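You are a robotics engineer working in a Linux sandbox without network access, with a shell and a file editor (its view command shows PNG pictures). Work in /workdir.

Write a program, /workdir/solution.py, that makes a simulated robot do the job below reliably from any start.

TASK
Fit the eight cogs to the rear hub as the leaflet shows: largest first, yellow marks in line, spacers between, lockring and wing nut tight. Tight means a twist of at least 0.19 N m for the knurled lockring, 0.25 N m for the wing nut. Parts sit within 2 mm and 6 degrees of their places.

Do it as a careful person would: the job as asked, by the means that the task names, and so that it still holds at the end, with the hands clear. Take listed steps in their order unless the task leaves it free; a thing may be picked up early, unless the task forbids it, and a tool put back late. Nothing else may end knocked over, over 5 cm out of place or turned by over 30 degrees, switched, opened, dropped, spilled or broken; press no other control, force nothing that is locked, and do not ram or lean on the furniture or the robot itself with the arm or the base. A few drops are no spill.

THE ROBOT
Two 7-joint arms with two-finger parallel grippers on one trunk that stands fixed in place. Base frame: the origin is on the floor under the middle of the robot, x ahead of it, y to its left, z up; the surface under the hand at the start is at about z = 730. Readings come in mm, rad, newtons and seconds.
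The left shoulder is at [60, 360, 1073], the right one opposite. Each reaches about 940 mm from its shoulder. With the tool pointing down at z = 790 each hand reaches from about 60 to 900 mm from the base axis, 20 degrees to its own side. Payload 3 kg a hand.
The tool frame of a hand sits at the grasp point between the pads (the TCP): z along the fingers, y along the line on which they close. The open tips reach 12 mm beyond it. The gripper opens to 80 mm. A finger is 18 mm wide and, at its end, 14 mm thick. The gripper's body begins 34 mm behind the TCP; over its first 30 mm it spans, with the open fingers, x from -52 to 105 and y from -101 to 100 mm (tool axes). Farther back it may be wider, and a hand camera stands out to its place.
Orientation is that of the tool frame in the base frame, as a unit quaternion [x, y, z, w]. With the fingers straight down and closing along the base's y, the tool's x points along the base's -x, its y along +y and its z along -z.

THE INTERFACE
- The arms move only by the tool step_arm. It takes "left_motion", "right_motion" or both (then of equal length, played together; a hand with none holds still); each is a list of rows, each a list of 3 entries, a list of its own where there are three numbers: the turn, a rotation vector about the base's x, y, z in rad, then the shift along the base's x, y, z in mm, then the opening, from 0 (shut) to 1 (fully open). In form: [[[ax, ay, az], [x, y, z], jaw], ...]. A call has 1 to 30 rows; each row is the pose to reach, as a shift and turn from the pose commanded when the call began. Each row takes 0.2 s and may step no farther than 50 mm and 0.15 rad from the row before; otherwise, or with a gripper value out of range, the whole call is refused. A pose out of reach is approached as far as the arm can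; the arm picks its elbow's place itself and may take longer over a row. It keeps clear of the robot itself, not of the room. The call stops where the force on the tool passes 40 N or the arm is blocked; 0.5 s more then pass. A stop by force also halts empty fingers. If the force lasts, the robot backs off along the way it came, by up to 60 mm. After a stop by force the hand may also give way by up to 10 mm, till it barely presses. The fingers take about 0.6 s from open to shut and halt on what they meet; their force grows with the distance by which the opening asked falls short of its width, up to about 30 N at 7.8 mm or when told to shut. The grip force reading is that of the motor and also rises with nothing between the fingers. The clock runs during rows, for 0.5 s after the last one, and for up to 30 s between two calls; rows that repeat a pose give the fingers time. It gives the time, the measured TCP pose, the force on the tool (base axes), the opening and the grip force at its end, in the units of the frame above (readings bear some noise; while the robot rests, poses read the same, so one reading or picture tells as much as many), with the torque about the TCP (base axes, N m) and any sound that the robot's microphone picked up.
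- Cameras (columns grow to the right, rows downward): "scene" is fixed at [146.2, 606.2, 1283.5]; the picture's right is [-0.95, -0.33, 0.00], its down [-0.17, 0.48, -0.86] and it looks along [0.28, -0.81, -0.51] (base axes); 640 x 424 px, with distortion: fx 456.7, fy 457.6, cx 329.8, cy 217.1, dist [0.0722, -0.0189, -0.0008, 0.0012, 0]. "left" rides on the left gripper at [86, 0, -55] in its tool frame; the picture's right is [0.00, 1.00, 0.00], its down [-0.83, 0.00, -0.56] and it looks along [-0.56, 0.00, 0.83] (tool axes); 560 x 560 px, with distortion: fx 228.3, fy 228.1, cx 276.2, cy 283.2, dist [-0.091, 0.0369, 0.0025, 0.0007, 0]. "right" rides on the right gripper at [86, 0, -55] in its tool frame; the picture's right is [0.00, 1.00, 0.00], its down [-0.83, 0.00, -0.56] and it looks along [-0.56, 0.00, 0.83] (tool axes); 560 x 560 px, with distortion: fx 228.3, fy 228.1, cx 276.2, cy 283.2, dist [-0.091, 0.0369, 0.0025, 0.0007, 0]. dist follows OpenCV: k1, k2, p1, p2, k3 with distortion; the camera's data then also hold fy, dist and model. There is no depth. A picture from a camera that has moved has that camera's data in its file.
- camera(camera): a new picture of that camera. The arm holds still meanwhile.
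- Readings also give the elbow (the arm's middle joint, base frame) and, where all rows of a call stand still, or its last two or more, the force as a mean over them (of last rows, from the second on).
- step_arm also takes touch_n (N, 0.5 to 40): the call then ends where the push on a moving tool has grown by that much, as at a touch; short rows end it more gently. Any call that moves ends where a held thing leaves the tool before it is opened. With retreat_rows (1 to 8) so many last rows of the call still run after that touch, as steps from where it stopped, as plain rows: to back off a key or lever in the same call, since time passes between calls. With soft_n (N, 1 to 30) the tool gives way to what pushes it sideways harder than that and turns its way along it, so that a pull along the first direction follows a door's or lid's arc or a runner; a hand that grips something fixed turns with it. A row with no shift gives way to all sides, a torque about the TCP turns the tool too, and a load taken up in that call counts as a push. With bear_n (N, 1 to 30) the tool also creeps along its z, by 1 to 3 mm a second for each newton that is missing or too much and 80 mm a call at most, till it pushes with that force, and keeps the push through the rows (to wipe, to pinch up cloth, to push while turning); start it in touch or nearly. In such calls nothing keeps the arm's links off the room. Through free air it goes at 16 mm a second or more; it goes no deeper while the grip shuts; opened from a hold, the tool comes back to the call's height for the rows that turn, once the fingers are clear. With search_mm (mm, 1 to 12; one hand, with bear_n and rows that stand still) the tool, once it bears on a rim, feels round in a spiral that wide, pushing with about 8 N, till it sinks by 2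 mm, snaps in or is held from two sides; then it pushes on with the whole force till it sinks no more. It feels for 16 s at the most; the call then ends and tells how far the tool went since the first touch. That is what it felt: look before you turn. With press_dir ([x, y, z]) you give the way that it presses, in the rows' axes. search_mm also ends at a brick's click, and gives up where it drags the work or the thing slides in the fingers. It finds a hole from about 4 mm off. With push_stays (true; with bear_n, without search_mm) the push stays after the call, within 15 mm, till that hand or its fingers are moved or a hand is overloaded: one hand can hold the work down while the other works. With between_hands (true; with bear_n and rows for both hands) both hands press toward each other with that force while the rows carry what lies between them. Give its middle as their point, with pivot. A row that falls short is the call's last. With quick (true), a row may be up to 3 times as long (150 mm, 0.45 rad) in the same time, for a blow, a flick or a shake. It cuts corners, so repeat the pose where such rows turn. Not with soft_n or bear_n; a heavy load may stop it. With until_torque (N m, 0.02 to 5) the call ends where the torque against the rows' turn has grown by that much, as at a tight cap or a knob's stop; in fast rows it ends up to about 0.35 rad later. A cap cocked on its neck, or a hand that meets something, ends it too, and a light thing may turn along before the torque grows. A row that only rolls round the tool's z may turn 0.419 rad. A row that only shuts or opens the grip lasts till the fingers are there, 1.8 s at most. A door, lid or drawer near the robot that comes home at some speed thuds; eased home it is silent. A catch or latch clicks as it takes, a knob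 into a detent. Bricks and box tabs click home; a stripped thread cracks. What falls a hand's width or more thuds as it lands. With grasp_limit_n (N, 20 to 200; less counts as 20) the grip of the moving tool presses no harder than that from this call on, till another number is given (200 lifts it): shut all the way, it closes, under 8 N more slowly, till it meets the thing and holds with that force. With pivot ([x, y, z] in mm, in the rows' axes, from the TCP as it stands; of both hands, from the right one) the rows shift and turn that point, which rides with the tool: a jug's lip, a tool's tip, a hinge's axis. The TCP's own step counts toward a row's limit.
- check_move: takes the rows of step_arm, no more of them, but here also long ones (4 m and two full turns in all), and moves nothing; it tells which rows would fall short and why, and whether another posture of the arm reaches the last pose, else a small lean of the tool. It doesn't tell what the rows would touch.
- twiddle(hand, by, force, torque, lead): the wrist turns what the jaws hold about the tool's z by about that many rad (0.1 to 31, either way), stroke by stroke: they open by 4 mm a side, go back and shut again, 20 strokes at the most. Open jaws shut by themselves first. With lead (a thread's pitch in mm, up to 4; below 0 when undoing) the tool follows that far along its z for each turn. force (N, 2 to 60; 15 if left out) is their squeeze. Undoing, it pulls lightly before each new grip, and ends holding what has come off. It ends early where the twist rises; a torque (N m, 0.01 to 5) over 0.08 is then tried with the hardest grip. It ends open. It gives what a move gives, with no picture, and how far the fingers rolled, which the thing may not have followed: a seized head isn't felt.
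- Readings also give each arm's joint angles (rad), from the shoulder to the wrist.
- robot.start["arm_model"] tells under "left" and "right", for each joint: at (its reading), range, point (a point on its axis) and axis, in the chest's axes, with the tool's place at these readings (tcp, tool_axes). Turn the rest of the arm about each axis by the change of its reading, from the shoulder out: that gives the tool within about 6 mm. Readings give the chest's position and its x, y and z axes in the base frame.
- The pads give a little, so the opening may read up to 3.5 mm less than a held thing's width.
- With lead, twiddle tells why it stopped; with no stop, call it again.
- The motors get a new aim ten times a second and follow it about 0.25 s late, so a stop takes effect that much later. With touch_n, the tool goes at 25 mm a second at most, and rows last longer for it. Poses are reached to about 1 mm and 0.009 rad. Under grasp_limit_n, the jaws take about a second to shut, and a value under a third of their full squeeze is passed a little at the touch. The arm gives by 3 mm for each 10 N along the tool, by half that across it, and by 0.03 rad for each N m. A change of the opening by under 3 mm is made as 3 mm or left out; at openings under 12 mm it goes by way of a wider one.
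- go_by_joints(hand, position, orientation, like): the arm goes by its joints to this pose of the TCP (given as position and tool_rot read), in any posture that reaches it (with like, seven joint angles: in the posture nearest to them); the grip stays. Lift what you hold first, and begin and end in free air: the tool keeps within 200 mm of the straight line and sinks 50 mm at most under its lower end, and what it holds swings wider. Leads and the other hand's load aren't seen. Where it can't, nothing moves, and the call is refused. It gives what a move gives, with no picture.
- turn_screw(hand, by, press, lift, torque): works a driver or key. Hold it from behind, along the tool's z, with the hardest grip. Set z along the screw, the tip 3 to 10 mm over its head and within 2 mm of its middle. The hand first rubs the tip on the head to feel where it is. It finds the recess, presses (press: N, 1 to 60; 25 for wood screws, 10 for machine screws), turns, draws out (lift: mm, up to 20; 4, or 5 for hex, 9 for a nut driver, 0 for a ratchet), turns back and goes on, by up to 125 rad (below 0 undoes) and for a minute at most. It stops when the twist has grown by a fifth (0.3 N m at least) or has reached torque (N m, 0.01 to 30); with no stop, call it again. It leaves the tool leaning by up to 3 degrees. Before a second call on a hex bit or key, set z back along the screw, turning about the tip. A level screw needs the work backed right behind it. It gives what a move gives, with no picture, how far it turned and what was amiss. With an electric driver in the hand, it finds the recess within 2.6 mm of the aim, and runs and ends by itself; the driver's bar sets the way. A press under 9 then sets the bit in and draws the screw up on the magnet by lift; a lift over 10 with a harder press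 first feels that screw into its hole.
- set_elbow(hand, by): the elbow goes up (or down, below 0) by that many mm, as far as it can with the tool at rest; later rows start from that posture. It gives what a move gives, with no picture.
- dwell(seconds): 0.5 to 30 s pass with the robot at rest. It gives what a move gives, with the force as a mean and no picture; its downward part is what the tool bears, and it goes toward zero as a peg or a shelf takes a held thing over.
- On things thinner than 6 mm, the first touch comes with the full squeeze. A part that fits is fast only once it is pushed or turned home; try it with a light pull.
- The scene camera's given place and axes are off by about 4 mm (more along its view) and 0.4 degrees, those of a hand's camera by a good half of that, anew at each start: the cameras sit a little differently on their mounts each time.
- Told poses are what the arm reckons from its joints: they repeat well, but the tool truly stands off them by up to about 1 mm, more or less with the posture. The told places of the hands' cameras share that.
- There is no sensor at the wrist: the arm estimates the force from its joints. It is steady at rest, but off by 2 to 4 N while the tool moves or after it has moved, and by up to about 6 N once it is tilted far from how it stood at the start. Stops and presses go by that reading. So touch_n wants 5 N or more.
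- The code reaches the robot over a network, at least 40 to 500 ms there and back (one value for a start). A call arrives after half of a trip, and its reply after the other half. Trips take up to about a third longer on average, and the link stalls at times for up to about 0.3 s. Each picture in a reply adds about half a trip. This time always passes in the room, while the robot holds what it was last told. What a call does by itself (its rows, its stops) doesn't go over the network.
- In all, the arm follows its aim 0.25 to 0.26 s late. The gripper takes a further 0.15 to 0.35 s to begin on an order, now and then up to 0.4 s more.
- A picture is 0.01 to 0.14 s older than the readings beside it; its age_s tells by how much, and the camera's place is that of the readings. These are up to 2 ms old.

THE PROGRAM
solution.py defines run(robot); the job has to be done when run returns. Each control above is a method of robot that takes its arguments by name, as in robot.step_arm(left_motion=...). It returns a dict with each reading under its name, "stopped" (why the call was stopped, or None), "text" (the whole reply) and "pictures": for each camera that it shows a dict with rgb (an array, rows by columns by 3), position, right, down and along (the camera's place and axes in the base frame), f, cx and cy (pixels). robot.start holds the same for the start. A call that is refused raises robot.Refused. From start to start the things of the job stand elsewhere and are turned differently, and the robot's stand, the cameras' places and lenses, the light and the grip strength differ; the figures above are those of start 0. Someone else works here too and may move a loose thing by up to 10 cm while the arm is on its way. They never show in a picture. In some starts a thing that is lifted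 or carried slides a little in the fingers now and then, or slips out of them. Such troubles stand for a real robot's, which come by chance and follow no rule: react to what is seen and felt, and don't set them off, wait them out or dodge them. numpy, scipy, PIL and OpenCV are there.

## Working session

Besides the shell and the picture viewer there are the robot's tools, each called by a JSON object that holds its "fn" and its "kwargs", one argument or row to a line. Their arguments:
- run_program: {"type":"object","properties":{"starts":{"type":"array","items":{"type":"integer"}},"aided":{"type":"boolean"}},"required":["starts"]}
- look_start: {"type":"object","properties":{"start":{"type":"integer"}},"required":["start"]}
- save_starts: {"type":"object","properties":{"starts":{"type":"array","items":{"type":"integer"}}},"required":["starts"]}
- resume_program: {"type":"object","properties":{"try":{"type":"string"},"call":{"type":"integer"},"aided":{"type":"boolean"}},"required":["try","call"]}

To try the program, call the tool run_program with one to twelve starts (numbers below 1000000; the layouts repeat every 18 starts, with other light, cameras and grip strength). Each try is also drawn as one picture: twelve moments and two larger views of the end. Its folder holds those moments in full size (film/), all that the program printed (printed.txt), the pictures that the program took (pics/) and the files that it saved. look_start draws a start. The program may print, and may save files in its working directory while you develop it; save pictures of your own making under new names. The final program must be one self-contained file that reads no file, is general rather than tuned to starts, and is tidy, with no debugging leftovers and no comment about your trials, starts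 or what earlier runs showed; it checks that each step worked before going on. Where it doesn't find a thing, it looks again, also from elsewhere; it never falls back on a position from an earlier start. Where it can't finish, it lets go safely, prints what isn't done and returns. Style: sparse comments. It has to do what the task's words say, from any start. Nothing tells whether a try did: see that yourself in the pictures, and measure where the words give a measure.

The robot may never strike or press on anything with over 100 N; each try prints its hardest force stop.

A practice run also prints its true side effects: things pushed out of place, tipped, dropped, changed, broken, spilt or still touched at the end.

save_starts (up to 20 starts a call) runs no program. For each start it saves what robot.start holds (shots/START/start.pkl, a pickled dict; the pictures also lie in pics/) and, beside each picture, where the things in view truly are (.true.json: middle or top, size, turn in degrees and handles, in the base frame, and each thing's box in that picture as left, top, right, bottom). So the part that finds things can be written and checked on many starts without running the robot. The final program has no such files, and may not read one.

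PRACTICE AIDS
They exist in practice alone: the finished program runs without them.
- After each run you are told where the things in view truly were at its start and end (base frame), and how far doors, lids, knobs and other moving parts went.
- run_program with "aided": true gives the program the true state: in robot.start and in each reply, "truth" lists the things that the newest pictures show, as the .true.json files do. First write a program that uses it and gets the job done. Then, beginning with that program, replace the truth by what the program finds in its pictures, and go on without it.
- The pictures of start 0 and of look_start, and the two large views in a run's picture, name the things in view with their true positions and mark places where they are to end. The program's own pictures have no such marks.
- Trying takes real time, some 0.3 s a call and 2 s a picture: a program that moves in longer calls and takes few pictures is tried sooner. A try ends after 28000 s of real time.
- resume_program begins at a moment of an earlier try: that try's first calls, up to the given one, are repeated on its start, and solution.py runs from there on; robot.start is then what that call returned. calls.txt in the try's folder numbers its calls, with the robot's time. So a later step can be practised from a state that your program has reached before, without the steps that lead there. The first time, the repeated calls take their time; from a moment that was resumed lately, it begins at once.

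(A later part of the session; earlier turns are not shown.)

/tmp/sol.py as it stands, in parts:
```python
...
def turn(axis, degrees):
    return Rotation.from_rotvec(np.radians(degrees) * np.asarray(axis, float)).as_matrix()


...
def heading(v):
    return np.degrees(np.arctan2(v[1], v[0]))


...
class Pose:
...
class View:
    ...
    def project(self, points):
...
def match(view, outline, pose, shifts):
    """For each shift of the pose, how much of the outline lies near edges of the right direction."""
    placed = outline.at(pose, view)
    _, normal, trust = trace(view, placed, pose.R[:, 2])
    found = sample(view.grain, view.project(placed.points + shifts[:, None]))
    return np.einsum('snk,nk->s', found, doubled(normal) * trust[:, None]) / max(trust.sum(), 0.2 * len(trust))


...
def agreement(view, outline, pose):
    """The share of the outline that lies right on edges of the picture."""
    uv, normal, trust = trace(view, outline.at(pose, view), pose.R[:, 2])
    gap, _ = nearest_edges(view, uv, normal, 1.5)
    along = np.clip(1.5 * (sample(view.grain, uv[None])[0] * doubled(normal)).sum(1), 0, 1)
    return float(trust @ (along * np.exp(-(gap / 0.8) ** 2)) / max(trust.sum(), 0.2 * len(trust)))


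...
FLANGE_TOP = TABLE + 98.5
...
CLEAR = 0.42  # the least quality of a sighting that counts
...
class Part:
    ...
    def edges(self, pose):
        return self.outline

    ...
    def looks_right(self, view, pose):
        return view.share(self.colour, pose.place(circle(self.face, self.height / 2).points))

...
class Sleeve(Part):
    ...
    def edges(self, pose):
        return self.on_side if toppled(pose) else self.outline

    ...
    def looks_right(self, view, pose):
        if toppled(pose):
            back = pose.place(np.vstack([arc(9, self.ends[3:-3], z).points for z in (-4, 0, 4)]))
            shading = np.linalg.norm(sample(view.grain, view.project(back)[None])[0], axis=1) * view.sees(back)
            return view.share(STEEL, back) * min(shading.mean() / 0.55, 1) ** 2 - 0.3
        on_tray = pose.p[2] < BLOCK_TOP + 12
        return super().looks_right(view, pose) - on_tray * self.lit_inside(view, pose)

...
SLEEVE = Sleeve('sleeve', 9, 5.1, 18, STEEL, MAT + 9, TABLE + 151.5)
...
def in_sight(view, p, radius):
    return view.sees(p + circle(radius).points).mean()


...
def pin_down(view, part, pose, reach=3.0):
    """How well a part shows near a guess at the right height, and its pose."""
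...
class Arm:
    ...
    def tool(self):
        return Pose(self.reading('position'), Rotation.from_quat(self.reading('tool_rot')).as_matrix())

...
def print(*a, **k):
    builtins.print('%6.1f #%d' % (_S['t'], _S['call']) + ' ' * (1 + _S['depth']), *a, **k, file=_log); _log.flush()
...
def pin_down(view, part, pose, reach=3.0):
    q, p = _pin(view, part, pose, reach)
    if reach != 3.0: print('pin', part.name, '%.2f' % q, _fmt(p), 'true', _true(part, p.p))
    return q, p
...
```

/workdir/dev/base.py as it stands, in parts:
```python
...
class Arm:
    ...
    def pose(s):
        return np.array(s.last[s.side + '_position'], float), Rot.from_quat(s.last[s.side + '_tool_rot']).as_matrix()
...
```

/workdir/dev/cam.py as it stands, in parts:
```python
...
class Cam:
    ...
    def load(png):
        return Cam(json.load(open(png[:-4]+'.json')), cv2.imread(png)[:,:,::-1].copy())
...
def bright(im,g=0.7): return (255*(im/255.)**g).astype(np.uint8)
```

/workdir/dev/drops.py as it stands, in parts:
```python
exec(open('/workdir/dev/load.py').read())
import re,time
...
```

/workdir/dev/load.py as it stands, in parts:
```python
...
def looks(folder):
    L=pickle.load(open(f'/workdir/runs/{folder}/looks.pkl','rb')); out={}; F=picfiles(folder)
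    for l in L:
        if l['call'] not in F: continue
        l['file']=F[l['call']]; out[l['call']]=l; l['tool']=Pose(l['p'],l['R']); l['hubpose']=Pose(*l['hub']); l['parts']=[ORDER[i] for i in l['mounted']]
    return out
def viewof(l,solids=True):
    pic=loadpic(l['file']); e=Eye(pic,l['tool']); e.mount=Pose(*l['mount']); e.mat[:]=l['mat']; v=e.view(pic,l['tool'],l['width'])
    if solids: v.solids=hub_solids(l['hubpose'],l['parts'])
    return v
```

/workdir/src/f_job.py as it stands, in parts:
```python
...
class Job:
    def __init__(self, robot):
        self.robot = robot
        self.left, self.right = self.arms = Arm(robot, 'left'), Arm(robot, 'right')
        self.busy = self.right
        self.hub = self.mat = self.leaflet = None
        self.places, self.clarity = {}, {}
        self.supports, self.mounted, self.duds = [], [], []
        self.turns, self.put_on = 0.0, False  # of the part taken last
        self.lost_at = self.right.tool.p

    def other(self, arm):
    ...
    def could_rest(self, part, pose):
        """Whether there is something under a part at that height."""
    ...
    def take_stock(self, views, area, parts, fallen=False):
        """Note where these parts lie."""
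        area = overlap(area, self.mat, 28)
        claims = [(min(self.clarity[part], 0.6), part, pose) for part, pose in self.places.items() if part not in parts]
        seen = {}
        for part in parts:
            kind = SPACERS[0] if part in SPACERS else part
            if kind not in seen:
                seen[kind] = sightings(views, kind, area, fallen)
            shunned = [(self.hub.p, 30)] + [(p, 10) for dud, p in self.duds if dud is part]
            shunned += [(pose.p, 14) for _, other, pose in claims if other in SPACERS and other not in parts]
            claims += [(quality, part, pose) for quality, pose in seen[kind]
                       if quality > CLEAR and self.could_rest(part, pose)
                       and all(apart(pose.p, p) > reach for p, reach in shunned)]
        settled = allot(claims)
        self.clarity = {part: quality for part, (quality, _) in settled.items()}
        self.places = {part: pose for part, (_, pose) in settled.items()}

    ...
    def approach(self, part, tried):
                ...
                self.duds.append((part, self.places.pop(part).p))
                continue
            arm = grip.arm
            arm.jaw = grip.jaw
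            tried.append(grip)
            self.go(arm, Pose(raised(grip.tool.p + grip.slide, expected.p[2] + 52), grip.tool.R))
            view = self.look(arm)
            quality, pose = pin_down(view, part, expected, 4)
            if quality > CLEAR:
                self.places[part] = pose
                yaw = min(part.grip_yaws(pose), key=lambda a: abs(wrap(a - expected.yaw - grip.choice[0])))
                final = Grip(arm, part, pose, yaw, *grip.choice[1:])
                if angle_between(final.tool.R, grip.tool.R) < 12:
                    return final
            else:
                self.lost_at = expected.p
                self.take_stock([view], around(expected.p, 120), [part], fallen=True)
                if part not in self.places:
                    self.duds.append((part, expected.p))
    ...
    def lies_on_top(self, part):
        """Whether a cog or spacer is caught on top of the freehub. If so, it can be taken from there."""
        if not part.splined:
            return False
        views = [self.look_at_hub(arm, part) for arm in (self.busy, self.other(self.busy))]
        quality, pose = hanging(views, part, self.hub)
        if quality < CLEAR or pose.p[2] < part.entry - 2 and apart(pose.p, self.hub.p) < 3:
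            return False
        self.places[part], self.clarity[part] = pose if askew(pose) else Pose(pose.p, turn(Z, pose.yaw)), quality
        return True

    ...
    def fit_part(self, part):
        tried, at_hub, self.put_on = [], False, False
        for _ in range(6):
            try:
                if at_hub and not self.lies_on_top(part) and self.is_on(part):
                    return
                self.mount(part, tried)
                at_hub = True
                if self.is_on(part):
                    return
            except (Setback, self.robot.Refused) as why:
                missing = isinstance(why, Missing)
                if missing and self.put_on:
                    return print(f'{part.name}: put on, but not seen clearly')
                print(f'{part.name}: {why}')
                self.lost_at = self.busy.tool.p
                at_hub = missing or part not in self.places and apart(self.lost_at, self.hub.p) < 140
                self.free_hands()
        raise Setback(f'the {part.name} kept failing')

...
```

```bash
cd /workdir; dev/ev 034
```

```text
--- 034_start1
23.4 #15 ========= 15T real 48
35.9 #18 pin 15T 0.89 P(331.6 134.7 762.0 y-180.0 l0.0) true [([332.0, 135.0, 762.0], -90.0, 0)]
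35.9 #18 < approach Grip(left 331.9 136.1 769.5 y80.0 t34.0 ((34, 7.5), 0))
54.2 #27 DROPPED hub 15T hub [479.6 -65.1 870.5] [([473.0, -65.0, 866.0], -88.0, 48)]
54.2 #27 ! mount dropped on purpose
70.9 #39 HANG 0.58 P(472.7 -66.4 866.4 y-178.4 l47.9) side -178 true [([473.0, -65.0, 866.0], -88.0, 48)]
81.0 #44 pin 15T 0.72 P(473.1 -65.8 865.4 y-178.5 l46.7) true [([473.0, -65.0, 866.0], -88.0, 48)]
81.0 #44 < approach Grip(right 468.7 -65.8 871.6 y1.3 t12.7 ((34, 7.5), 0))
124.2 #55 < deep_enough True P(480.0 -65.1 834.1 y180.0 l1.1)
133.2 #61 CHECK 15T 0.63 dz 1.2 [([480.0, -65.0, 835.0], -90.0, 0)]
133.2 #61 All parts are fitted.
--- 034_start10
24.9 #15 ========= lockring real 56
38.0 #18 pin lockring 0.81 P(340.0 34.5 746.0 y-0.0 l0.0) true []
38.0 #18 < approach Grip(left 340.0 34.5 755.5 y-0.0 t0.0 ((0, 9.5), 0))
55.7 #26 l heard: thud
58.3 #27 DROPPED hub lockring hub [479.4 -64.5 870.5] []
58.3 #27 ! mount dropped on purpose
69.4 #34 CHECK lockring 0.10 dz 2.3 []
78.3 #39 CHECK lockring 0.08 dz 4.4 []
93.4 #47 < take_stock None log:0.70(377 21 746)
105.2 #52 pin lockring 0.46 P(373.6 22.7 746.0 y-0.0 l0.0) true []
105.2 #52 < approach Grip(right 373.6 22.7 755.5 y-0.0 t0.0 ((0, 9.5), 0))
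121.2 #60 r heard: thud
121.2 #60 ! mount it slipped out of the fingers
132.0 #67 CHECK lockring 0.08 dz 2.7 []
140.9 #72 CHECK lockring 0.12 dz -2.0 []
(none) (none) (none) (none) (none) (none) (none) (none) (none) 248.4 #140 ! mount it was not found
262.0 #147 CHECK lockring 0.08 dz 3.1 []
271.0 #152 CHECK lockring 0.11 dz 2.3 []
(none) (none) (none) (none) (none) (none) (none) (none) (none) 373.4 #220 ! mount it was not found
386.3 #227 CHECK lockring 0.10 dz 2.0 []
395.2 #232 CHECK lockring 0.09 dz 2.9 []
(none) (none) 421.6 #249 time limit
--- 034_start11
21.5 #15 ========= 17T real 53
34.1 #18 pin 17T 0.90 P(559.8 150.0 762.0 y-150.0 l0.0) true [([560.0, 150.0, 762.0], -60.0, 0)]
34.1 #18 < approach Grip(left 559.3 151.4 769.5 y110.0 t34.0 ((34, 7.5), 0))
46.4 #25 DROPPED lift 17T hub [479.1 -64.6 870.5] [([560.0, 148.0, 763.0], -60.0, 4)]
46.4 #25 ! mount dropped on purpose
63.5 #36 < take_stock None 17g:0.77(560 147 762)
76.4 #40 pin 17T 0.76 P(560.0 147.4 762.0 y-149.7 l0.0) true [([560.0, 148.0, 763.0], -60.0, 4)]
76.4 #40 < approach Grip(left 560.0 148.8 769.5 y90.3 t34.0 ((34, 7.5), 0))
112.7 #52 < deep_enough True P(479.7 -65.1 833.8 y179.7 l0.1)
120.2 #58 CHECK 17T 0.74 dz 0.8 [([480.0, -65.0, 835.0], -90.0, 0)]
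120.2 #58 All parts are fitted.
--- 034_start2
21.9 #15 ========= spacer 1 real 45
33.7 #18 pin spacer 1 0.77 P(550.5 -190.6 756.5 y-88.1 l0.0) true [([550.0, -190.0, 756.0], -90.0, 0)]
33.7 #18 < approach Grip(right 550.5 -192.1 764.0 y-88.1 t34.0 ((34, 7.5), 0))
50.4 #27 DROPPED hub spacer 1 hub [480.6 -64.1 870.5] [([486.0, -63.0, 865.0], -86.0, 47)]
50.4 #27 ! mount dropped on purpose
67.3 #39 HANG 0.56 P(486.0 -63.3 865.9 y172.4 l48.8) side 15 true [([486.0, -63.0, 865.0], -86.0, 47)]
81.0 #45 pin spacer 1 0.78 P(487.3 -63.6 866.7 y172.4 l48.8) true [([486.0, -63.0, 865.0], -86.0, 47)]
81.0 #45 < approach Grip(left 491.8 -62.2 872.6 y-170.7 t15.7 ((34, 7.5), 0))
119.4 #57 < deep_enough True P(479.4 -65.7 842.1 y82.4 l0.3)
126.2 #63 CHECK spacer 1 0.74 dz 0.3 [([480.0, -65.0, 835.0], 171.0, 0)]
126.2 #63 All parts are fitted.
--- 034_start3
25.9 #15 ========= 17T real 49
38.8 #18 pin 17T 0.91 P(609.8 199.9 762.0 y-149.7 l0.0) true [([610.0, 200.0, 762.0], -60.0, 0)]
38.8 #18 < approach Grip(left 609.8 201.3 769.5 y90.3 t34.0 ((34, 7.5), 0))
57.5 #27 DROPPED hub 17T hub [529.4 -14.7 870.5] [([525.0, -11.0, 866.0], -102.0, 48)]
57.5 #27 ! mount dropped on purpose
76.3 #39 HANG 0.62 P(525.3 -12.5 864.9 y-170.0 l48.7) side 138 true [([525.0, -11.0, 866.0], -102.0, 48)]
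86.5 #44 pin 17T 0.70 P(525.5 -11.7 865.2 y-170.6 l47.7) true [([525.0, -11.0, 866.0], -102.0, 48)]
86.5 #44 < approach Grip(right 521.8 -8.9 871.3 y-48.3 t15.1 ((34, 7.5), 0))
124.3 #55 < deep_enough True P(529.9 -16.0 834.1 y-179.9 l0.7)
132.8 #61 CHECK 17T 0.71 dz 0.2 [([530.0, -15.0, 835.0], -90.0, 0)]
132.8 #61 All parts are fitted.
--- 034_start4
(none) (none) (none) 58.3 #41 < take_stock None sle:0.43(266 -247 739)
58.3 #41 ========= 19T real 116
64.8 #44 pin 19T 0.88 P(340.3 244.9 762.0 y155.1 l0.0) true [([340.0, 245.0, 762.0], -115.0, 0)]
64.8 #44 < approach Grip(left 340.6 246.3 769.5 y75.1 t34.0 ((34, 7.5), 22))
88.2 #57 DROPPED hub 19T hub [479.2 -64.9 870.5] [([486.0, -67.0, 866.0], -97.0, 47)]
88.2 #57 ! mount dropped on purpose
103.5 #69 HANG 0.53 P(485.8 -67.2 866.3 y-172.6 l47.1) side -19 true [([486.0, -67.0, 866.0], -97.0, 47)]
112.1 #74 pin 19T 0.76 P(485.7 -66.8 864.9 y-172.3 l47.4) true [([486.0, -67.0, 866.0], -97.0, 47)]
112.1 #74 < approach Grip(right 490.6 -68.6 869.6 y-32.3 t47.4 ((0, 7.0), 22))
119.3 #77 ! mount the fingers met something beside it
127.1 #84 pin 19T 0.17 P(490.3 -69.1 863.7 y-164.3 l47.4) true [([486.0, -69.0, 868.0], -91.0, 41)]
(none) (none) (none) (none) (none) (none) (none) (none) (none) (none) 251.9 #154 ! mount it was not found
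275.4 #166 HANG 0.68 P(485.5 -69.5 868.5 y-164.3 l41.0) side -34 true [([486.0, -69.0, 868.0], -91.0, 41)]
284.1 #171 pin 19T 0.68 P(485.6 -69.0 867.2 y-164.3 l41.4) true [([486.0, -69.0, 868.0], -91.0, 41)]
284.1 #171 < approach Grip(right 489.4 -71.7 872.5 y-44.3 t41.4 ((0, 7.0), -22))
311.9 #184 < deep_enough True P(479.8 -65.4 865.2 y179.8 l0.1)
318.5 #190 CHECK 19T 0.70 dz 18.4 [([480.0, -65.0, 854.0], -90.0, 8)]
333.0 #199 CHECK 19T 0.89 dz 0.3 [([480.0, -65.0, 835.0], -90.0, 0)]
333.0 #199 All parts are fitted.
--- 034_start5
18.1 #14 ========= 13T real 45
29.5 #17 pin 13T 0.90 P(560.6 -44.5 762.0 y145.0 l0.0) true [([560.0, -45.0, 762.0], -125.0, 0)]
29.5 #17 < approach Grip(left 561.6 -43.5 769.5 y45.0 t34.0 ((34, 7.5), 0))
41.8 #24 l heard: thud
43.8 #25 DROPPED carry 13T hub [ 479.5 -164.7 870.5] [([548.0, -55.0, 758.0], -85.0, 40)]
43.8 #25 ! mount dropped on purpose
58.4 #37 HANG 0.23 P(483.7 -164.8 866.5 y-170.7 l49.0) side 1 true [([548.0, -55.0, 758.0], -85.0, 40)]
62.2 #39 CHECK 13T 0.10 dz 33.8 [([548.0, -55.0, 758.0], -85.0, 40)]
67.2 #44 CHECK 13T 0.22 dz 3.9 [([548.0, -55.0, 758.0], -85.0, 40)]
75.5 #51 < take_stock None 13g:0.72(548 -54 759)
85.9 #55 pin 13T 0.91 P(547.6 -55.1 758.5 y170.9 l39.0) true [([548.0, -55.0, 758.0], -85.0, 40)]
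85.9 #55 < approach Grip(left 544.9 -57.6 765.2 y32.5 t6.9 ((34, 7.5), 0))
124.8 #68 < deep_enough True P(480.0 -164.8 836.8 y-179.6 l0.1)
131.9 #74 CHECK 13T 0.68 dz 0.7 [([480.0, -165.0, 835.0], -90.0, 0)]
131.9 #74 All parts are fitted.
--- 034_start6
18.2 #14 ========= 14T real 48
30.5 #17 pin 14T 0.86 P(545.5 210.4 762.0 y-159.9 l0.0) true [([545.0, 210.0, 762.0], -70.0, 0)]
30.5 #17 < approach Grip(left 545.3 211.8 769.5 y100.1 t34.0 ((34, 7.5), 0))
41.7 #24 DROPPED lift 14T hub [ 579.7 -114.8 870.5] [([545.0, 207.0, 763.0], -71.0, 5)]
41.7 #24 ! mount dropped on purpose
55.7 #35 < take_stock None 14g:0.80(546 208 762)
70.1 #39 pin 14T 0.68 P(545.5 207.0 762.0 y-160.6 l0.0) true [([545.0, 207.0, 763.0], -71.0, 5)]
70.1 #39 < approach Grip(left 545.7 208.4 769.5 y79.4 t34.0 ((34, 7.5), 0))
106.0 #51 < deep_enough True P(580.4 -114.2 835.5 y179.2 l2.1)
113.6 #57 CHECK 14T 0.72 dz 0.4 [([580.0, -115.0, 835.0], -90.0, 0)]
113.6 #57 All parts are fitted.
--- 034_start7
19.4 #15 ========= lockring real 52
31.5 #18 pin lockring 0.70 P(440.9 85.3 746.0 y-0.0 l0.0) true []
31.5 #18 < approach Grip(left 440.9 85.3 755.5 y-0.0 t0.0 ((0, 9.5), 0))
66.4 #32 < deep_enough True P(580.1 -14.7 877.8 y1.6 l0.2)
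149.3 #62 lockring: tight at 0.31 N m
157.4 #67 CHECK lockring 0.62 dz 0.0 []
157.4 #67 ========= sleeve real 532
164.6 #72 pin sleeve 0.72 P(657.6 -39.8 748.0 y-0.0 l0.0) true [([658.0, -40.0, 748.0], -79.0, 0)]
164.6 #72 < approach Grip(right 658.3 -39.4 758.0 y30.0 t20.0 ((20, 10.0), 0))
190.6 #84 < deep_enough True P(579.8 -13.3 884.1 y-120.2 l0.3)
196.0 #90 CHECK sleeve 0.65 dz -0.5 [([580.0, -14.0, 881.0], 161.0, 0)]
196.0 #90 ========= washer real 624
202.7 #94 pin washer 0.90 P(440.5 -74.9 752.0 y0.0 l0.0) true []
202.7 #94 < approach Grip(right 440.5 -74.9 756.0 y0.0 t0.0 ((0, 4.0), 0))
226.5 #106 < deep_enough True P(580.9 -13.9 891.4 y-0.2 l0.2)
234.0 #112 CHECK washer 0.70 dz -0.1 []
234.0 #112 ========= wing nut real 731
238.8 #116 pin wing nut 0.80 P(439.8 -285.4 745.0 y-90.4 l0.0) true []
238.8 #116 < approach Grip(right 439.8 -286.2 756.0 y-90.4 t20.0 ((20, 11.0), 0))
259.9 #128 < deep_enough True P(579.4 -14.7 904.4 y-89.7 l0.5)
412.4 #173 wing nut: tight at 0.56 N m
418.1 #177 CHECK wing nut 0.58 dz 0.5 []
418.1 #177 All parts are fitted.
--- 034_start8
20.1 #15 ========= spacer 1 real 41
31.5 #18 pin spacer 1 0.78 P(550.0 -189.5 756.5 y90.3 l0.0) true [([550.0, -190.0, 756.0], -90.0, 0)]
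31.5 #18 < approach Grip(right 550.0 -190.9 764.0 y-89.7 t34.0 ((34, 7.5), 0))
43.2 #25 DROPPED lift spacer 1 hub [479.8 -64.3 870.5] [([555.0, -193.0, 758.0], -87.0, 3)]
43.2 #25 ! mount dropped on purpose
56.6 #35 < take_stock None sp1:0.77(556 -192 757)
63.6 #38 pin spacer 1 0.78 P(555.3 -193.2 756.5 y91.0 l0.0) true [([555.0, -193.0, 758.0], -87.0, 3)]
63.6 #38 < approach Grip(right 555.7 -194.5 764.0 y-74.0 t34.0 ((34, 7.5), 0))
91.7 #50 < deep_enough True P(479.8 -65.2 841.7 y74.6 l0.3)
99.8 #56 CHECK spacer 1 0.64 dz -0.9 [([480.0, -65.0, 835.0], -104.0, 0)]
99.8 #56 All parts are fitted.
--- 034_start9
22.8 #15 ========= 16T real 55
36.3 #18 pin 16T 0.89 P(560.2 255.2 762.0 y165.3 l0.0) true [([560.0, 255.0, 762.0], -105.0, 0)]
36.3 #18 < approach Grip(left 560.3 256.6 769.5 y85.3 t34.0 ((34, 7.5), 0))
49.8 #25 l heard: thud
51.8 #26 DROPPED carry 16T hub [479.5 -65.1 870.5] [([548.0, 221.0, 754.0], -86.0, 25)]
51.8 #26 ! mount dropped on purpose
67.0 #37 < take_stock None 16g:0.75(548 221 755)
81.4 #41 pin 16T 0.89 P(548.5 221.5 754.1 y-179.7 l25.3) true [([548.0, 221.0, 754.0], -86.0, 25)]
81.4 #41 < approach Grip(left 548.2 219.6 761.5 y61.8 t10.3 ((34, 7.5), 0))
122.5 #53 < deep_enough True P(480.3 -64.6 834.5 y-178.8 l0.5)
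131.9 #59 CHECK 16T 0.78 dz 0.4 [([480.0, -65.0, 835.0], -89.0, 0)]
131.9 #59 All parts are fitted.
```

```bash
cd /workdir; dev/lg 034_start10 50 61 200 | cut -c1-200; cat > /tmp/t2.py <<'E'
exec(open('/workdir/dev/load.py').read())
L=looks('034_start10'); ks=list(L); print(ks[:30])
def crop(v,p,box=110,scale=3):
    m=np.clip(v.project(np.array(p,float)).astype(int),box//2,560-box//2); lo,hi=m-box//2,m+box//2
    return cv2.resize(bright(v.rgb[lo[1]:hi[1],lo[0]:hi[0]],0.6),None,fx=scale,fy=scale,interpolation=cv2.INTER_CUBIC)
ims=[crop(viewof(L[18]),(340,34,746)),crop(viewof(L[47]),(377,21,746)),crop(viewof(L[52]),(377,21,746))]
L4=looks('034_start4'); print(list(L4)[:16])
ims2=[crop(viewof(L4[k]),(265,-247,739)) for k in (11,list(L4)[list(L4).index(41)-1],41)]
cv2.imwrite('/tmp/o.png',np.vstack([np.hstack(ims),np.hstack(ims2)])[:,:,::-1])
for k in L4:
    if k>41: break
    v=viewof(L4[k]); P=Pose([265,-247,739])
    if in_sight(v,P.p,9)>0.5:
        q,p=pin_down(v,SLEEVE,P); print(k,L4[k]['p'],'%.2f'%q,p.p,'agree %.2f match %.2f looks %.2f'%(agreement(v,SLEEVE.outline,p),match(v,SLEEVE.outline,p,np.zeros((1,3)))[0],SLEEVE.looks_right(v,p)), 'dist %.0f'%np.linalg.norm(v.pose.p-P.p))
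E
python3 /tmp/t2.py
```

```text
 102.1 #50 . r 8 379.0 20.1 949.7 y0.2 t0.1 w 56.0 g 0.1 F [-0.4, -0.1, -0.3] Tz 0.11 q7 0.9 
 105.2 #51 . r 6 376.4 21.9 798.3 y0.2 t0.1 w 56.0 g 0.0 F [0.2, 0.8, -1.1] Tz 0.08 q7 1.1 
 105.2 #52 pin lockring 0.46 P(373.6 22.7 746.0 y-0.0 l0.0) true []
 105.2 #52 < approach Grip(right 373.6 22.7 755.5 y-0.0 t0.0 ((0, 9.5), 0))
 108.6 #53 . r 9 373.2 22.4 756.1 y-0.3 t0.1 w 56.0 g 0.0 F [0.4, 0.8, 0.1] Tz 0.08 q7 1.2 {touch_n: 8} 
 111.1 #54 . r 3 373.8 22.4 755.8 y-0.3 t0.5 w 39.8 g 17.4 F [0.5, 1.5, 0.0] Tz -0.03 q7 1.2 {grasp_limit_n: 20} 
 112.7 #55 . r 3 373.8 22.4 755.8 y-0.3 t0.5 w 39.5 g 35.1 F [0.6, 1.6, 0.0] Tz -0.02 q7 1.2 {grasp_limit_n: 200} 
 114.4 #56 . r 4 373.5 22.4 771.7 y-0.3 t0.5 w 39.5 g 35.0 F [-0.5, 0.9, -0.9] Tz -0.1 q7 1.2 
 116.2 #57 . r 4 373.4 22.7 940.4 y-0.3 t0.5 w 39.4 g 34.9 F [2.0, -0.3, -0.5] Tz -0.11 q7 0.9 
 118.6 #58 . r 7 550.2 -66.6 940.9 y0.3 t0.3 w 39.4 g 35.0 F [0.1, 1.4, -1.4] Tz 0.05 q7 0.6 
 118.6 #59 < in_hand P(550.0 -66.2 925.3 y0.3 l0.3) q 0.55 true []
 118.6 #59 < spot_hub True P(479.8 -64.7 870.5 y-179.9 l0.0) agree 0.46
 121.2 #60 . r 7 480.5 -64.4 947.5 y-0.3 t0.4 w 29.8 g 0.2 F [0.2, 1.1, 0.1] Tz -0.02 q7 0.6 [heard: thud, STOP 6 (right hand): the held thing left the tool]
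 121.2 #60 ! line_up it slipped out of the fingers
 121.2 #60 ! thread_on it slipped out of the fingers
 121.2 #60 ! mount it slipped out of the fingers
 121.2 #60 lockring: it slipped out of the fingers
 122.8 #61 . l 3 479.6 310.5 980.2 y-0.0 t34.0 w 80.0 g 0.1 F [1.3, 0.4, 0.0] Tz 0.17 q7 0.1 
[7, 9, 11, 13, 15, 18, 34, 39, 43, 47, 52, 59, 67, 72, 76, 80, 82, 85, 90, 94, 98, 101, 106, 110, 113, 117, 120, 124, 128, 132]
[7, 9, 11, 13, 15, 17, 19, 22, 25, 29, 32, 37, 41, 44, 64, 69]
9 [ 529.7 -165.4  930.3] 0.05 [ 268.59 -247.33  739.  ] agree 0.24 match 0.22 looks 0.00 dist 369
11 [ 529.1 -344.7  929.8] 0.06 [ 264.79 -247.43  739.  ] agree 0.33 match 0.31 looks 0.00 dist 373
13 [530.   34.4 929.8] 0.05 [ 265.58 -243.37  739.  ] agree 0.27 match 0.23 looks 0.00 dist 458
17 [ 561.8 -164.4  930.1] 0.05 [ 267.89 -244.32  739.  ] agree 0.30 match 0.16 looks 0.00 dist 389
19 [562.4 -84.4 930. ] 0.04 [ 268.23 -247.56  739.  ] agree 0.18 match 0.19 looks 0.00 dist 413
22 [ 562.1 -199.9  869.8] 0.06 [ 265.71 -246.27  739.  ] agree 0.29 match 0.34 looks 0.00 dist 342
25 [ 561.6 -119.9  929.8] 0.03 [ 266.55 -248.06  739.  ] agree 0.18 match 0.11 looks 0.00 dist 400
29 [562.1 -11.  930.6] 0.04 [ 265.91 -243.26  739.  ] agree 0.23 match 0.20 looks 0.00 dist 450
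37 [ 398.7 -201.4  869.7] 0.05 [ 264.92 -244.61  739.  ] agree 0.29 match 0.23 looks 0.00 dist 245
41 [ 398.3 -120.3  929.3] 0.04 [ 267.33 -242.37  739.  ] agree 0.23 match 0.19 looks 0.00 dist 322
```

View /tmp/o.png

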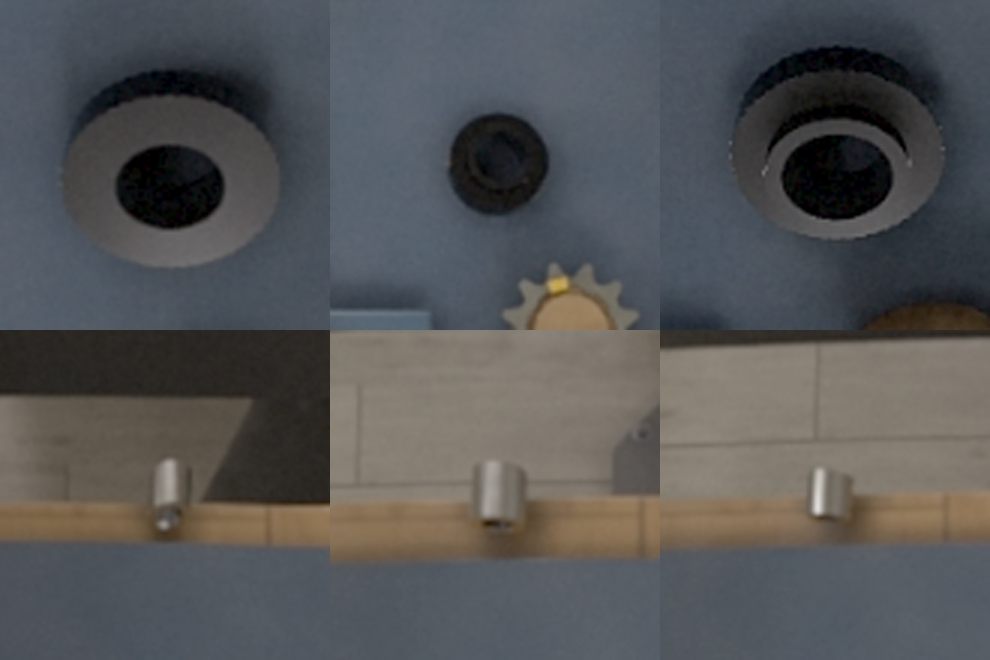

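```bash
cd /workdir; grep -E "sle:|pin sleeve|search \[sl" runs/0[23]*_start{4,22,40,58,76}/log.txt 2>/dev/null | sed -E 's/21g.*(sle:[^)]*\)).*/\1/' | cut -c1-170; cat > /tmp/t3.py <<'E'
exec(open('/workdir/dev/load.py').read())
L4=looks('034_start4')
for k in L4:
    v=viewof(L4[k]); P=Pose([265,-247,739],turn(Y,-90))
    if in_sight(v,P.p,9)>0.5:
        q,p=pin_down(v,SLEEVE,P); e=SLEEVE.edges(p); print(k,L4[k]['p'],'%.2f'%q,p.p,'%.0f'%heading(p.R[:,2]),'agree %.2f match %.2f looks %.2f'%(agreement(v,e,p),match(v,e,p,np.zeros((1,3)))[0],SLEEVE.looks_right(v,p)), 'dist %.0f'%np.linalg.norm(v.pose.p-P.p))
E
python3 /tmp/t3.py
```

```text
runs/021_start4/log.txt:  19.0 #15   > search [sleeve]
runs/021_start4/log.txt:  26.9 #18    < take_stock None cpu 1.6 sle:0.58(269 -251 748)
runs/021_start4/log.txt:  36.9 #23    pin sleeve 0.24 P(263.7 -250.8 748.0 y71.7 l90.0) true [([265.0, -247.0, 739.0], 88.0, 90)]
runs/021_start4/log.txt:  36.9 #23    > search [sleeve]
runs/021_start4/log.txt:  59.9 #38     < take_stock None cpu 1.5 sle:0.44(495 -17 748)
runs/021_start4/log.txt:  69.7 #43    pin sleeve 0.02 P(495.6 -14.7 748.0 y-0.0 l0.0) true [([265.0, -247.0, 739.0], 88.0, 90)]
runs/021_start4/log.txt:  69.7 #43    < take_stock None cpu 1.1 sle:0.68(519 -92 739)
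runs/021_start4/log.txt:  94.0 #56    pin sleeve 0.06 P(519.5 -94.9 739.0 y-0.0 l0.0) true [([265.0, -247.0, 739.0], 88.0, 90)]
runs/021_start4/log.txt:  94.0 #56    > search [sleeve]
runs/021_start4/log.txt: 110.1 #67     < take_stock None cpu 0.8 sle:0.43(482 -31 739)
runs/022_start4/log.txt:  19.2 #15   > search [sleeve]
runs/022_start4/log.txt:  28.6 #18    < take_stock None cpu 1.3 sle:0.50(262 -250 739)
runs/022_start4/log.txt:  38.2 #23    pin sleeve 0.48 P(264.4 -246.3 739.0 y172.9 l90.0) true [([265.0, -247.0, 739.0], 88.0, 90)]
runs/022_start4/log.txt:  44.4 #27    pin sleeve 0.49 P(264.4 -247.4 739.0 y177.1 l90.0) true [([265.0, -247.0, 739.0], 88.0, 90)]
runs/023_start4/log.txt:  19.4 #15   > search [sleeve]
runs/023_start4/log.txt:  28.3 #18    < take_stock None cpu 1.4 sle:0.52(264 -247 739)
runs/023_start4/log.txt:  38.1 #23    pin sleeve 0.49 P(264.2 -247.2 739.0 y175.3 l90.0) true [([265.0, -247.0, 739.0], 88.0, 90)]
runs/025_start4/log.txt:  19.8 #15   > search [sleeve]
runs/025_start4/log.txt:  27.5 #18    < take_stock None cpu 1.0 sle:0.50(265 -247 739)
runs/029_start4/log.txt:  19.9 #15   > search [sleeve]
runs/029_start4/log.txt:  66.8 #40    < take_stock None cpu 1.5 sle:0.52(264 -247 739)
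runs/031_start4/log.txt:  19.1 #15   > search [sleeve]
runs/031_start4/log.txt:  59.2 #40    < take_stock None cpu 1.3 sle:0.56(264 -247 739)
runs/034_start4/log.txt:  20.6 #15   > search [sleeve]
runs/034_start4/log.txt:  58.3 #41    < take_stock None cpu 1.7 sle:0.43(266 -247 739)
runs/028_start58/log.txt:  18.7 #15   > search [sleeve]
runs/028_start58/log.txt:  61.2 #40    < take_stock None cpu 1.5 sle:0.54(264 -246 739)
runs/028_start58/log.txt: 854.4 #489    pin sleeve 0.48 P(264.4 -245.7 739.0 y175.8 l90.0) true [([265.0, -247.0, 739.0], 88.0, 90)]
runs/030_start76/log.txt:  19.5 #15   > search [sleeve]
runs/030_start76/log.txt:  65.0 #40    < take_stock None cpu 1.2 sle:0.50(265 -246 739)
runs/030_start76/log.txt: 840.8 #474    pin sleeve 0.63 P(265.2 -247.2 739.0 y179.9 l90.0) true []
9 [ 529.7 -165.4  930.3] 0.32 [ 266.38 -247.94  739.  ] -11 agree 0.34 match 0.36 looks 0.70 dist 369
11 [ 529.1 -344.7  929.8] 0.41 [ 265.71 -246.66  739.  ] -6 agree 0.45 match 0.45 looks 0.70 dist 373
13 [530.   34.4 929.8] 0.37 [ 263.75 -243.91  739.  ] -122 agree 0.39 match 0.42 looks 0.70 dist 458
17 [ 561.8 -164.4  930.1] 0.31 [ 266.83 -246.86  739.  ] -4 agree 0.39 match 0.30 looks 0.70 dist 389
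19 [562.4 -84.4 930. ] 0.40 [ 266.13 -246.31  739.  ] -180 agree 0.48 match 0.40 looks 0.70 dist 413
22 [ 562.1 -199.9  869.8] 0.54 [ 265.66 -246.9   739.  ] 180 agree 0.63 match 0.58 looks 0.70 dist 342
25 [ 561.6 -119.9  929.8] 0.33 [ 266.61 -245.25  739.  ] -9 agree 0.37 match 0.37 looks 0.70 dist 400
29 [562.1 -11.  930.6] 0.39 [ 264.54 -248.82  739.  ] -179 agree 0.41 match 0.46 looks 0.70 dist 450
37 [ 398.7 -201.4  869.7] 0.43 [ 265.58 -246.71  739.  ] 177 agree 0.54 match 0.42 looks 0.70 dist 245
41 [ 398.3 -120.3  929.3] 0.36 [ 266.04 -243.98  739.  ] 179 agree 0.48 match 0.31 looks 0.70 dist 322
64 [479.8  60.4 895.9] 0.43 [ 265.02 -243.22  739.  ] -121 agree 0.46 match 0.50 looks 0.70 dist 424
69 [ 479.5 -189.9  894.7] 0.41 [ 265.96 -246.31  739.  ] -9 agree 0.44 match 0.46 looks 0.70 dist 341
74 [502.7 -78.3 918.9] 0.29 [ 264.04 -242.98  739.  ] -121 agree 0.35 match 0.31 looks 0.70 dist 406
84 [478.4 -60.2 916.3] 0.24 [ 263.92 -242.51  739.  ] -113 agree 0.26 match 0.27 looks 0.70 dist 399
87 [ 525.3 -106.6  930.2] 0.38 [ 267.17 -245.98  739.  ] 178 agree 0.44 match 0.39 looks 0.70 dist 383
91 [525.4 -27.3 930.2] 0.43 [ 264.61 -249.03  739.  ] 176 agree 0.47 match 0.49 looks 0.70 dist 421
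96 [ 562.5 -200.7  869.8] 0.53 [ 266.07 -246.8   739.  ] 179 agree 0.60 match 0.57 looks 0.70 dist 342
100 [ 561.9 -120.1  929.4] 0.42 [ 266.03 -246.54  739.  ] -7 agree 0.49 match 0.43 looks 0.70 dist 400
104 [561.9 -10.9 929.6] 0.45 [ 264.21 -249.03  739.  ] 178 agree 0.50 match 0.51 looks 0.70 dist 450
112 [ 398.3 -200.8  869.9] 0.43 [ 265.44 -246.8   739.  ] 177 agree 0.54 match 0.42 looks 0.70 dist 244
116 [ 397.2 -120.3  930.4] 0.37 [ 265.07 -246.81  739.  ] -7 agree 0.46 match 0.37 looks 0.70 dist 322
120 [397.6 -11.1 929.7] 0.39 [ 265.45 -248.92  739.  ] -179 agree 0.50 match 0.36 looks 0.70 dist 380
126 [ 561.5 -389.2  869.8] 0.57 [ 264.53 -246.81  739.  ] -180 agree 0.67 match 0.61 looks 0.70 dist 367
130 [ 562.9 -309.7  870.7] 0.46 [ 264.61 -247.61  739.  ] -8 agree 0.47 match 0.54 looks 0.70 dist 346
142 [ 398.9 -390.2  870.6] 0.53 [ 264.86 -247.01  739.  ] 180 agree 0.58 match 0.60 looks 0.70 dist 282
146 [ 397.7 -310.   869.9] 0.52 [ 264.35 -246.98  739.  ] 178 agree 0.55 match 0.60 looks 0.70 dist 249
161 [480.   59.  895.9] 0.45 [ 264.2  -243.72  739.  ] -121 agree 0.47 match 0.53 looks 0.70 dist 423
166 [ 480.7 -190.9  895. ] 0.52 [ 265.16 -248.26  739.  ] 180 agree 0.63 match 0.52 looks 0.70 dist 341
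171 [478.3 -59.8 920.4] 0.34 [ 266.33 -244.96  739.  ] 176 agree 0.42 match 0.34 looks 0.70 dist 402
181 [479.2 -64.4 931.8] 0.33 [ 266.6 -245.1  739. ] 179 agree 0.37 match 0.38 looks 0.70 dist 392
190 [ 479.7 -190.1  895.2] 0.50 [ 265.7  -247.56  739.  ] 180 agree 0.62 match 0.48 looks 0.70 dist 342
199 [479.8  58.7 895.3] 0.42 [ 264.77 -242.43  739.  ] -123 agree 0.44 match 0.49 looks 0.70 dist 422
```

```bash
cd /workdir; ls runs | sed 's/_.*//' | sort | uniq -c | tail -12 | tr '\n' ' '; echo; dev/sm 027 028 030 | grep -E "^[0-9]|\[" | sed -E 's/(lockring|wing nut|sleeve|washer|[0-9]+T|s[0-9]):[.0-9]+\/[-.0-9]+( tw[-. 0-9]+n[0-9]+)? ?//g; s/real [0-9]+//' | cut -c1-220
```

```text
      6 022       6 023       5 024       6 025       2 026      12 027      12 028      12 029      12 030      12 031       1 033      11 034 
027_start37 END 204.7s 
027_start38 END 177.2s 
027_start39 END 215.4s 
027_start41 [#17 sleeve search] [#29 sleeve search] 
  [108.0 #58 sleeve ! mount it was not found] [#62 sleeve search] 
  [160.1 #86 sleeve ! mount it was not found] [#90 sleeve search] 
  [209.0 #114 sleeve ! mount it was not found] [#118 sleeve search] 
  [259.1 #142 sleeve ! mount it was not found] [#146 sleeve search] 
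  [309.0 #170 sleeve ! mount it was not found] 
  [317.1 #174 sleeve Not fitted (the sleeve kept failing): 21-tooth cog, spacer 1, 19-tooth cog, spacer 2, 17-t] END 325.4s 
027_start42 END 236.5s 
027_start44 [#18 sleeve search] [#26 sleeve search] 
  [99.7 #55 sleeve ! mount it was not found] [#59 sleeve search] 
  [149.3 #83 sleeve ! mount it was not found] [#87 sleeve search] 
  [195.1 #111 sleeve ! mount it was not found] [#115 sleeve search] 
  [242.3 #139 sleeve ! mount it was not found] [#143 sleeve search] 
  [289.9 #167 sleeve ! mount it was not found] 
  [297.2 #171 sleeve Not fitted (the sleeve kept failing): 21-tooth cog, spacer 1, 19-tooth cog, spacer 2, 17-t] END 305.1s 
027_start47 END 243.5s 
027_start48 END 228.4s 
027_start50 END 219.9s 
027_start51 [#15  search] END 234.8s 
027_start52 END 226.7s 
027_start53 [#14  search] END 234.4s 
028_start55 END 1112.3s 
028_start56 [#488 heard: thud] 
  [912.0 #488 washer ! mount it slipped out of the fingers] END 1224.1s 
028_start57 
  [902.5 #446 sleeve ! mount the arm was held up] 
  [908.9 #451 sleeve ! mount the arm was held up] 
  [915.5 #456 sleeve ! mount the arm was held up] 
  [922.1 #461 sleeve ! mount the arm was held up] 
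  [928.4 #466 sleeve ! mount the arm was held up] 
  [933.7 #470 sleeve Not fitted (the sleeve kept failing): sleeve, washer, wing nut] END 950.8s 
028_start58 [#15  search] 
  [290.3 #171 17T ! mount it slipped out of the fingers] [#175 17T search] END 1107.3s 
028_start59 [#475 washer FORCE] 
  [857.2 #478 washer ! mount the fingers did not close on it] [#498 heard: thud] 
  [891.0 #498 washer ! mount it slipped out of the fingers] END 1198.7s 
028_start60 END 1078.3s 
028_start61 
  [959.7 #440 lockring Not fitted (the arm was held up): lockring, sleeve, washer, wing nut] END 977.4s 
028_start62 
  [823.6 #482 washer ! mount the arm was held up] END 1063.8s 
028_start64 END 1222.2s 
028_start67 [#406 lockring shallow] [#457 lockring search] 
  [1039.2 #482 lockring ! mount it was not found] 
  [1039.2 #482 lockring lockring: put on, but not seen clearly] END 1361.1s 
028_start69 
  [965.6 #479 washer ! mount the arm was held up] END 1271.0s 
028_start70 END 1214.7s 
030_start72 END 1000.6s 
030_start73 END 1323.6s 
030_start74 
  [184.5 #97 19T ! mount it slipped out of the fingers] 
  [436.7 #248 15T ! mount it slipped out of the fingers] [#252 15T search] END 1133.0s 
030_start75 [#292 14T shallow] END 1300.9s 
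030_start76 [#15  search] END 1117.0s 
030_start77 
  [668.4 #379 12T ! mount it slipped out of the fingers] [#391 12T search] 
  [718.0 #415 12T ! mount it was not found] [#427 12T search] 
  [770.0 #451 12T ! mount it was not found] [#463 12T search] 
  [821.2 #487 12T ! mount it was not found] [#499 12T search] 
  [873.4 #523 12T ! mount it was not found] 
  [892.7 #535 12T Not fitted (the 12-tooth cog kept failing): 12-tooth cog, lockring, sleeve, washer, wing n] END 904.2s 
030_start78 
  [804.1 #428 lockring ! mount it slipped out of the fingers] END 1091.8s 
030_start79 
  [772.8 #434 lockring ! mount it slipped out of the fingers] 
  [796.0 #446 sleeve ! mount the arm was held up] 
  [803.4 #451 sleeve ! mount the arm was held up] 
  [810.7 #456 sleeve ! mount the arm was held up] 
  [818.2 #461 sleeve ! mount the arm was held up] 
  [825.9 #466 sleeve ! mount the arm was held up] 
  [831.8 #470 sleeve Not fitted (the sleeve kept failing): sleeve, washer, wing nut] END 842.8s 
030_start80 END 1059.8s 
030_start81 END 1093.7s 
030_start82 END 1089.1s 
030_start83 END 1057.7s 
```

```bash
cd /workdir; python3 - <<'E'
p='src/f_job.py'; s=open(p).read()
def rep(a,b):
    global s
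    assert s.count(a)==1,(a,s.count(a)); s=s.replace(a,b)
rep("""        self.lost_at = self.right.tool.p
""","""        self.lost_at, self.bar = self.right.tool.p, CLEAR
""")
rep("if quality > CLEAR and self.could_rest(part, pose)","if quality > self.bar and self.could_rest(part, pose)")
rep("""            if quality > CLEAR:
                self.places[part] = pose
""","""            if quality > self.bar:
                self.places[part] = pose
""")
rep("if quality < CLEAR or pose.p[2]","if quality < self.bar or pose.p[2]")
rep("""        tried, at_hub, self.put_on = [], False, False
""","""        tried, at_hub, self.put_on, self.bar = [], False, False, CLEAR
""")
rep("""                self.lost_at = self.busy.tool.p
                at_hub = missing""","""                if missing:
                    self.bar = max(self.bar - 0.06, 0.3)
                elif part in self.places and self.places[part].p[2] > FLANGE_TOP:
                    del self.places[part]
                self.lost_at = self.busy.tool.p
                at_hub = missing""")
open(p,'w').write(s)
E
cat > dev/plan_0.py <<'E'
E
dev/mk dev/plan_0.py; rm -rf runs/02[0-6]_*/pics runs/031_*/film
```

```text
1701 solution.py
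```

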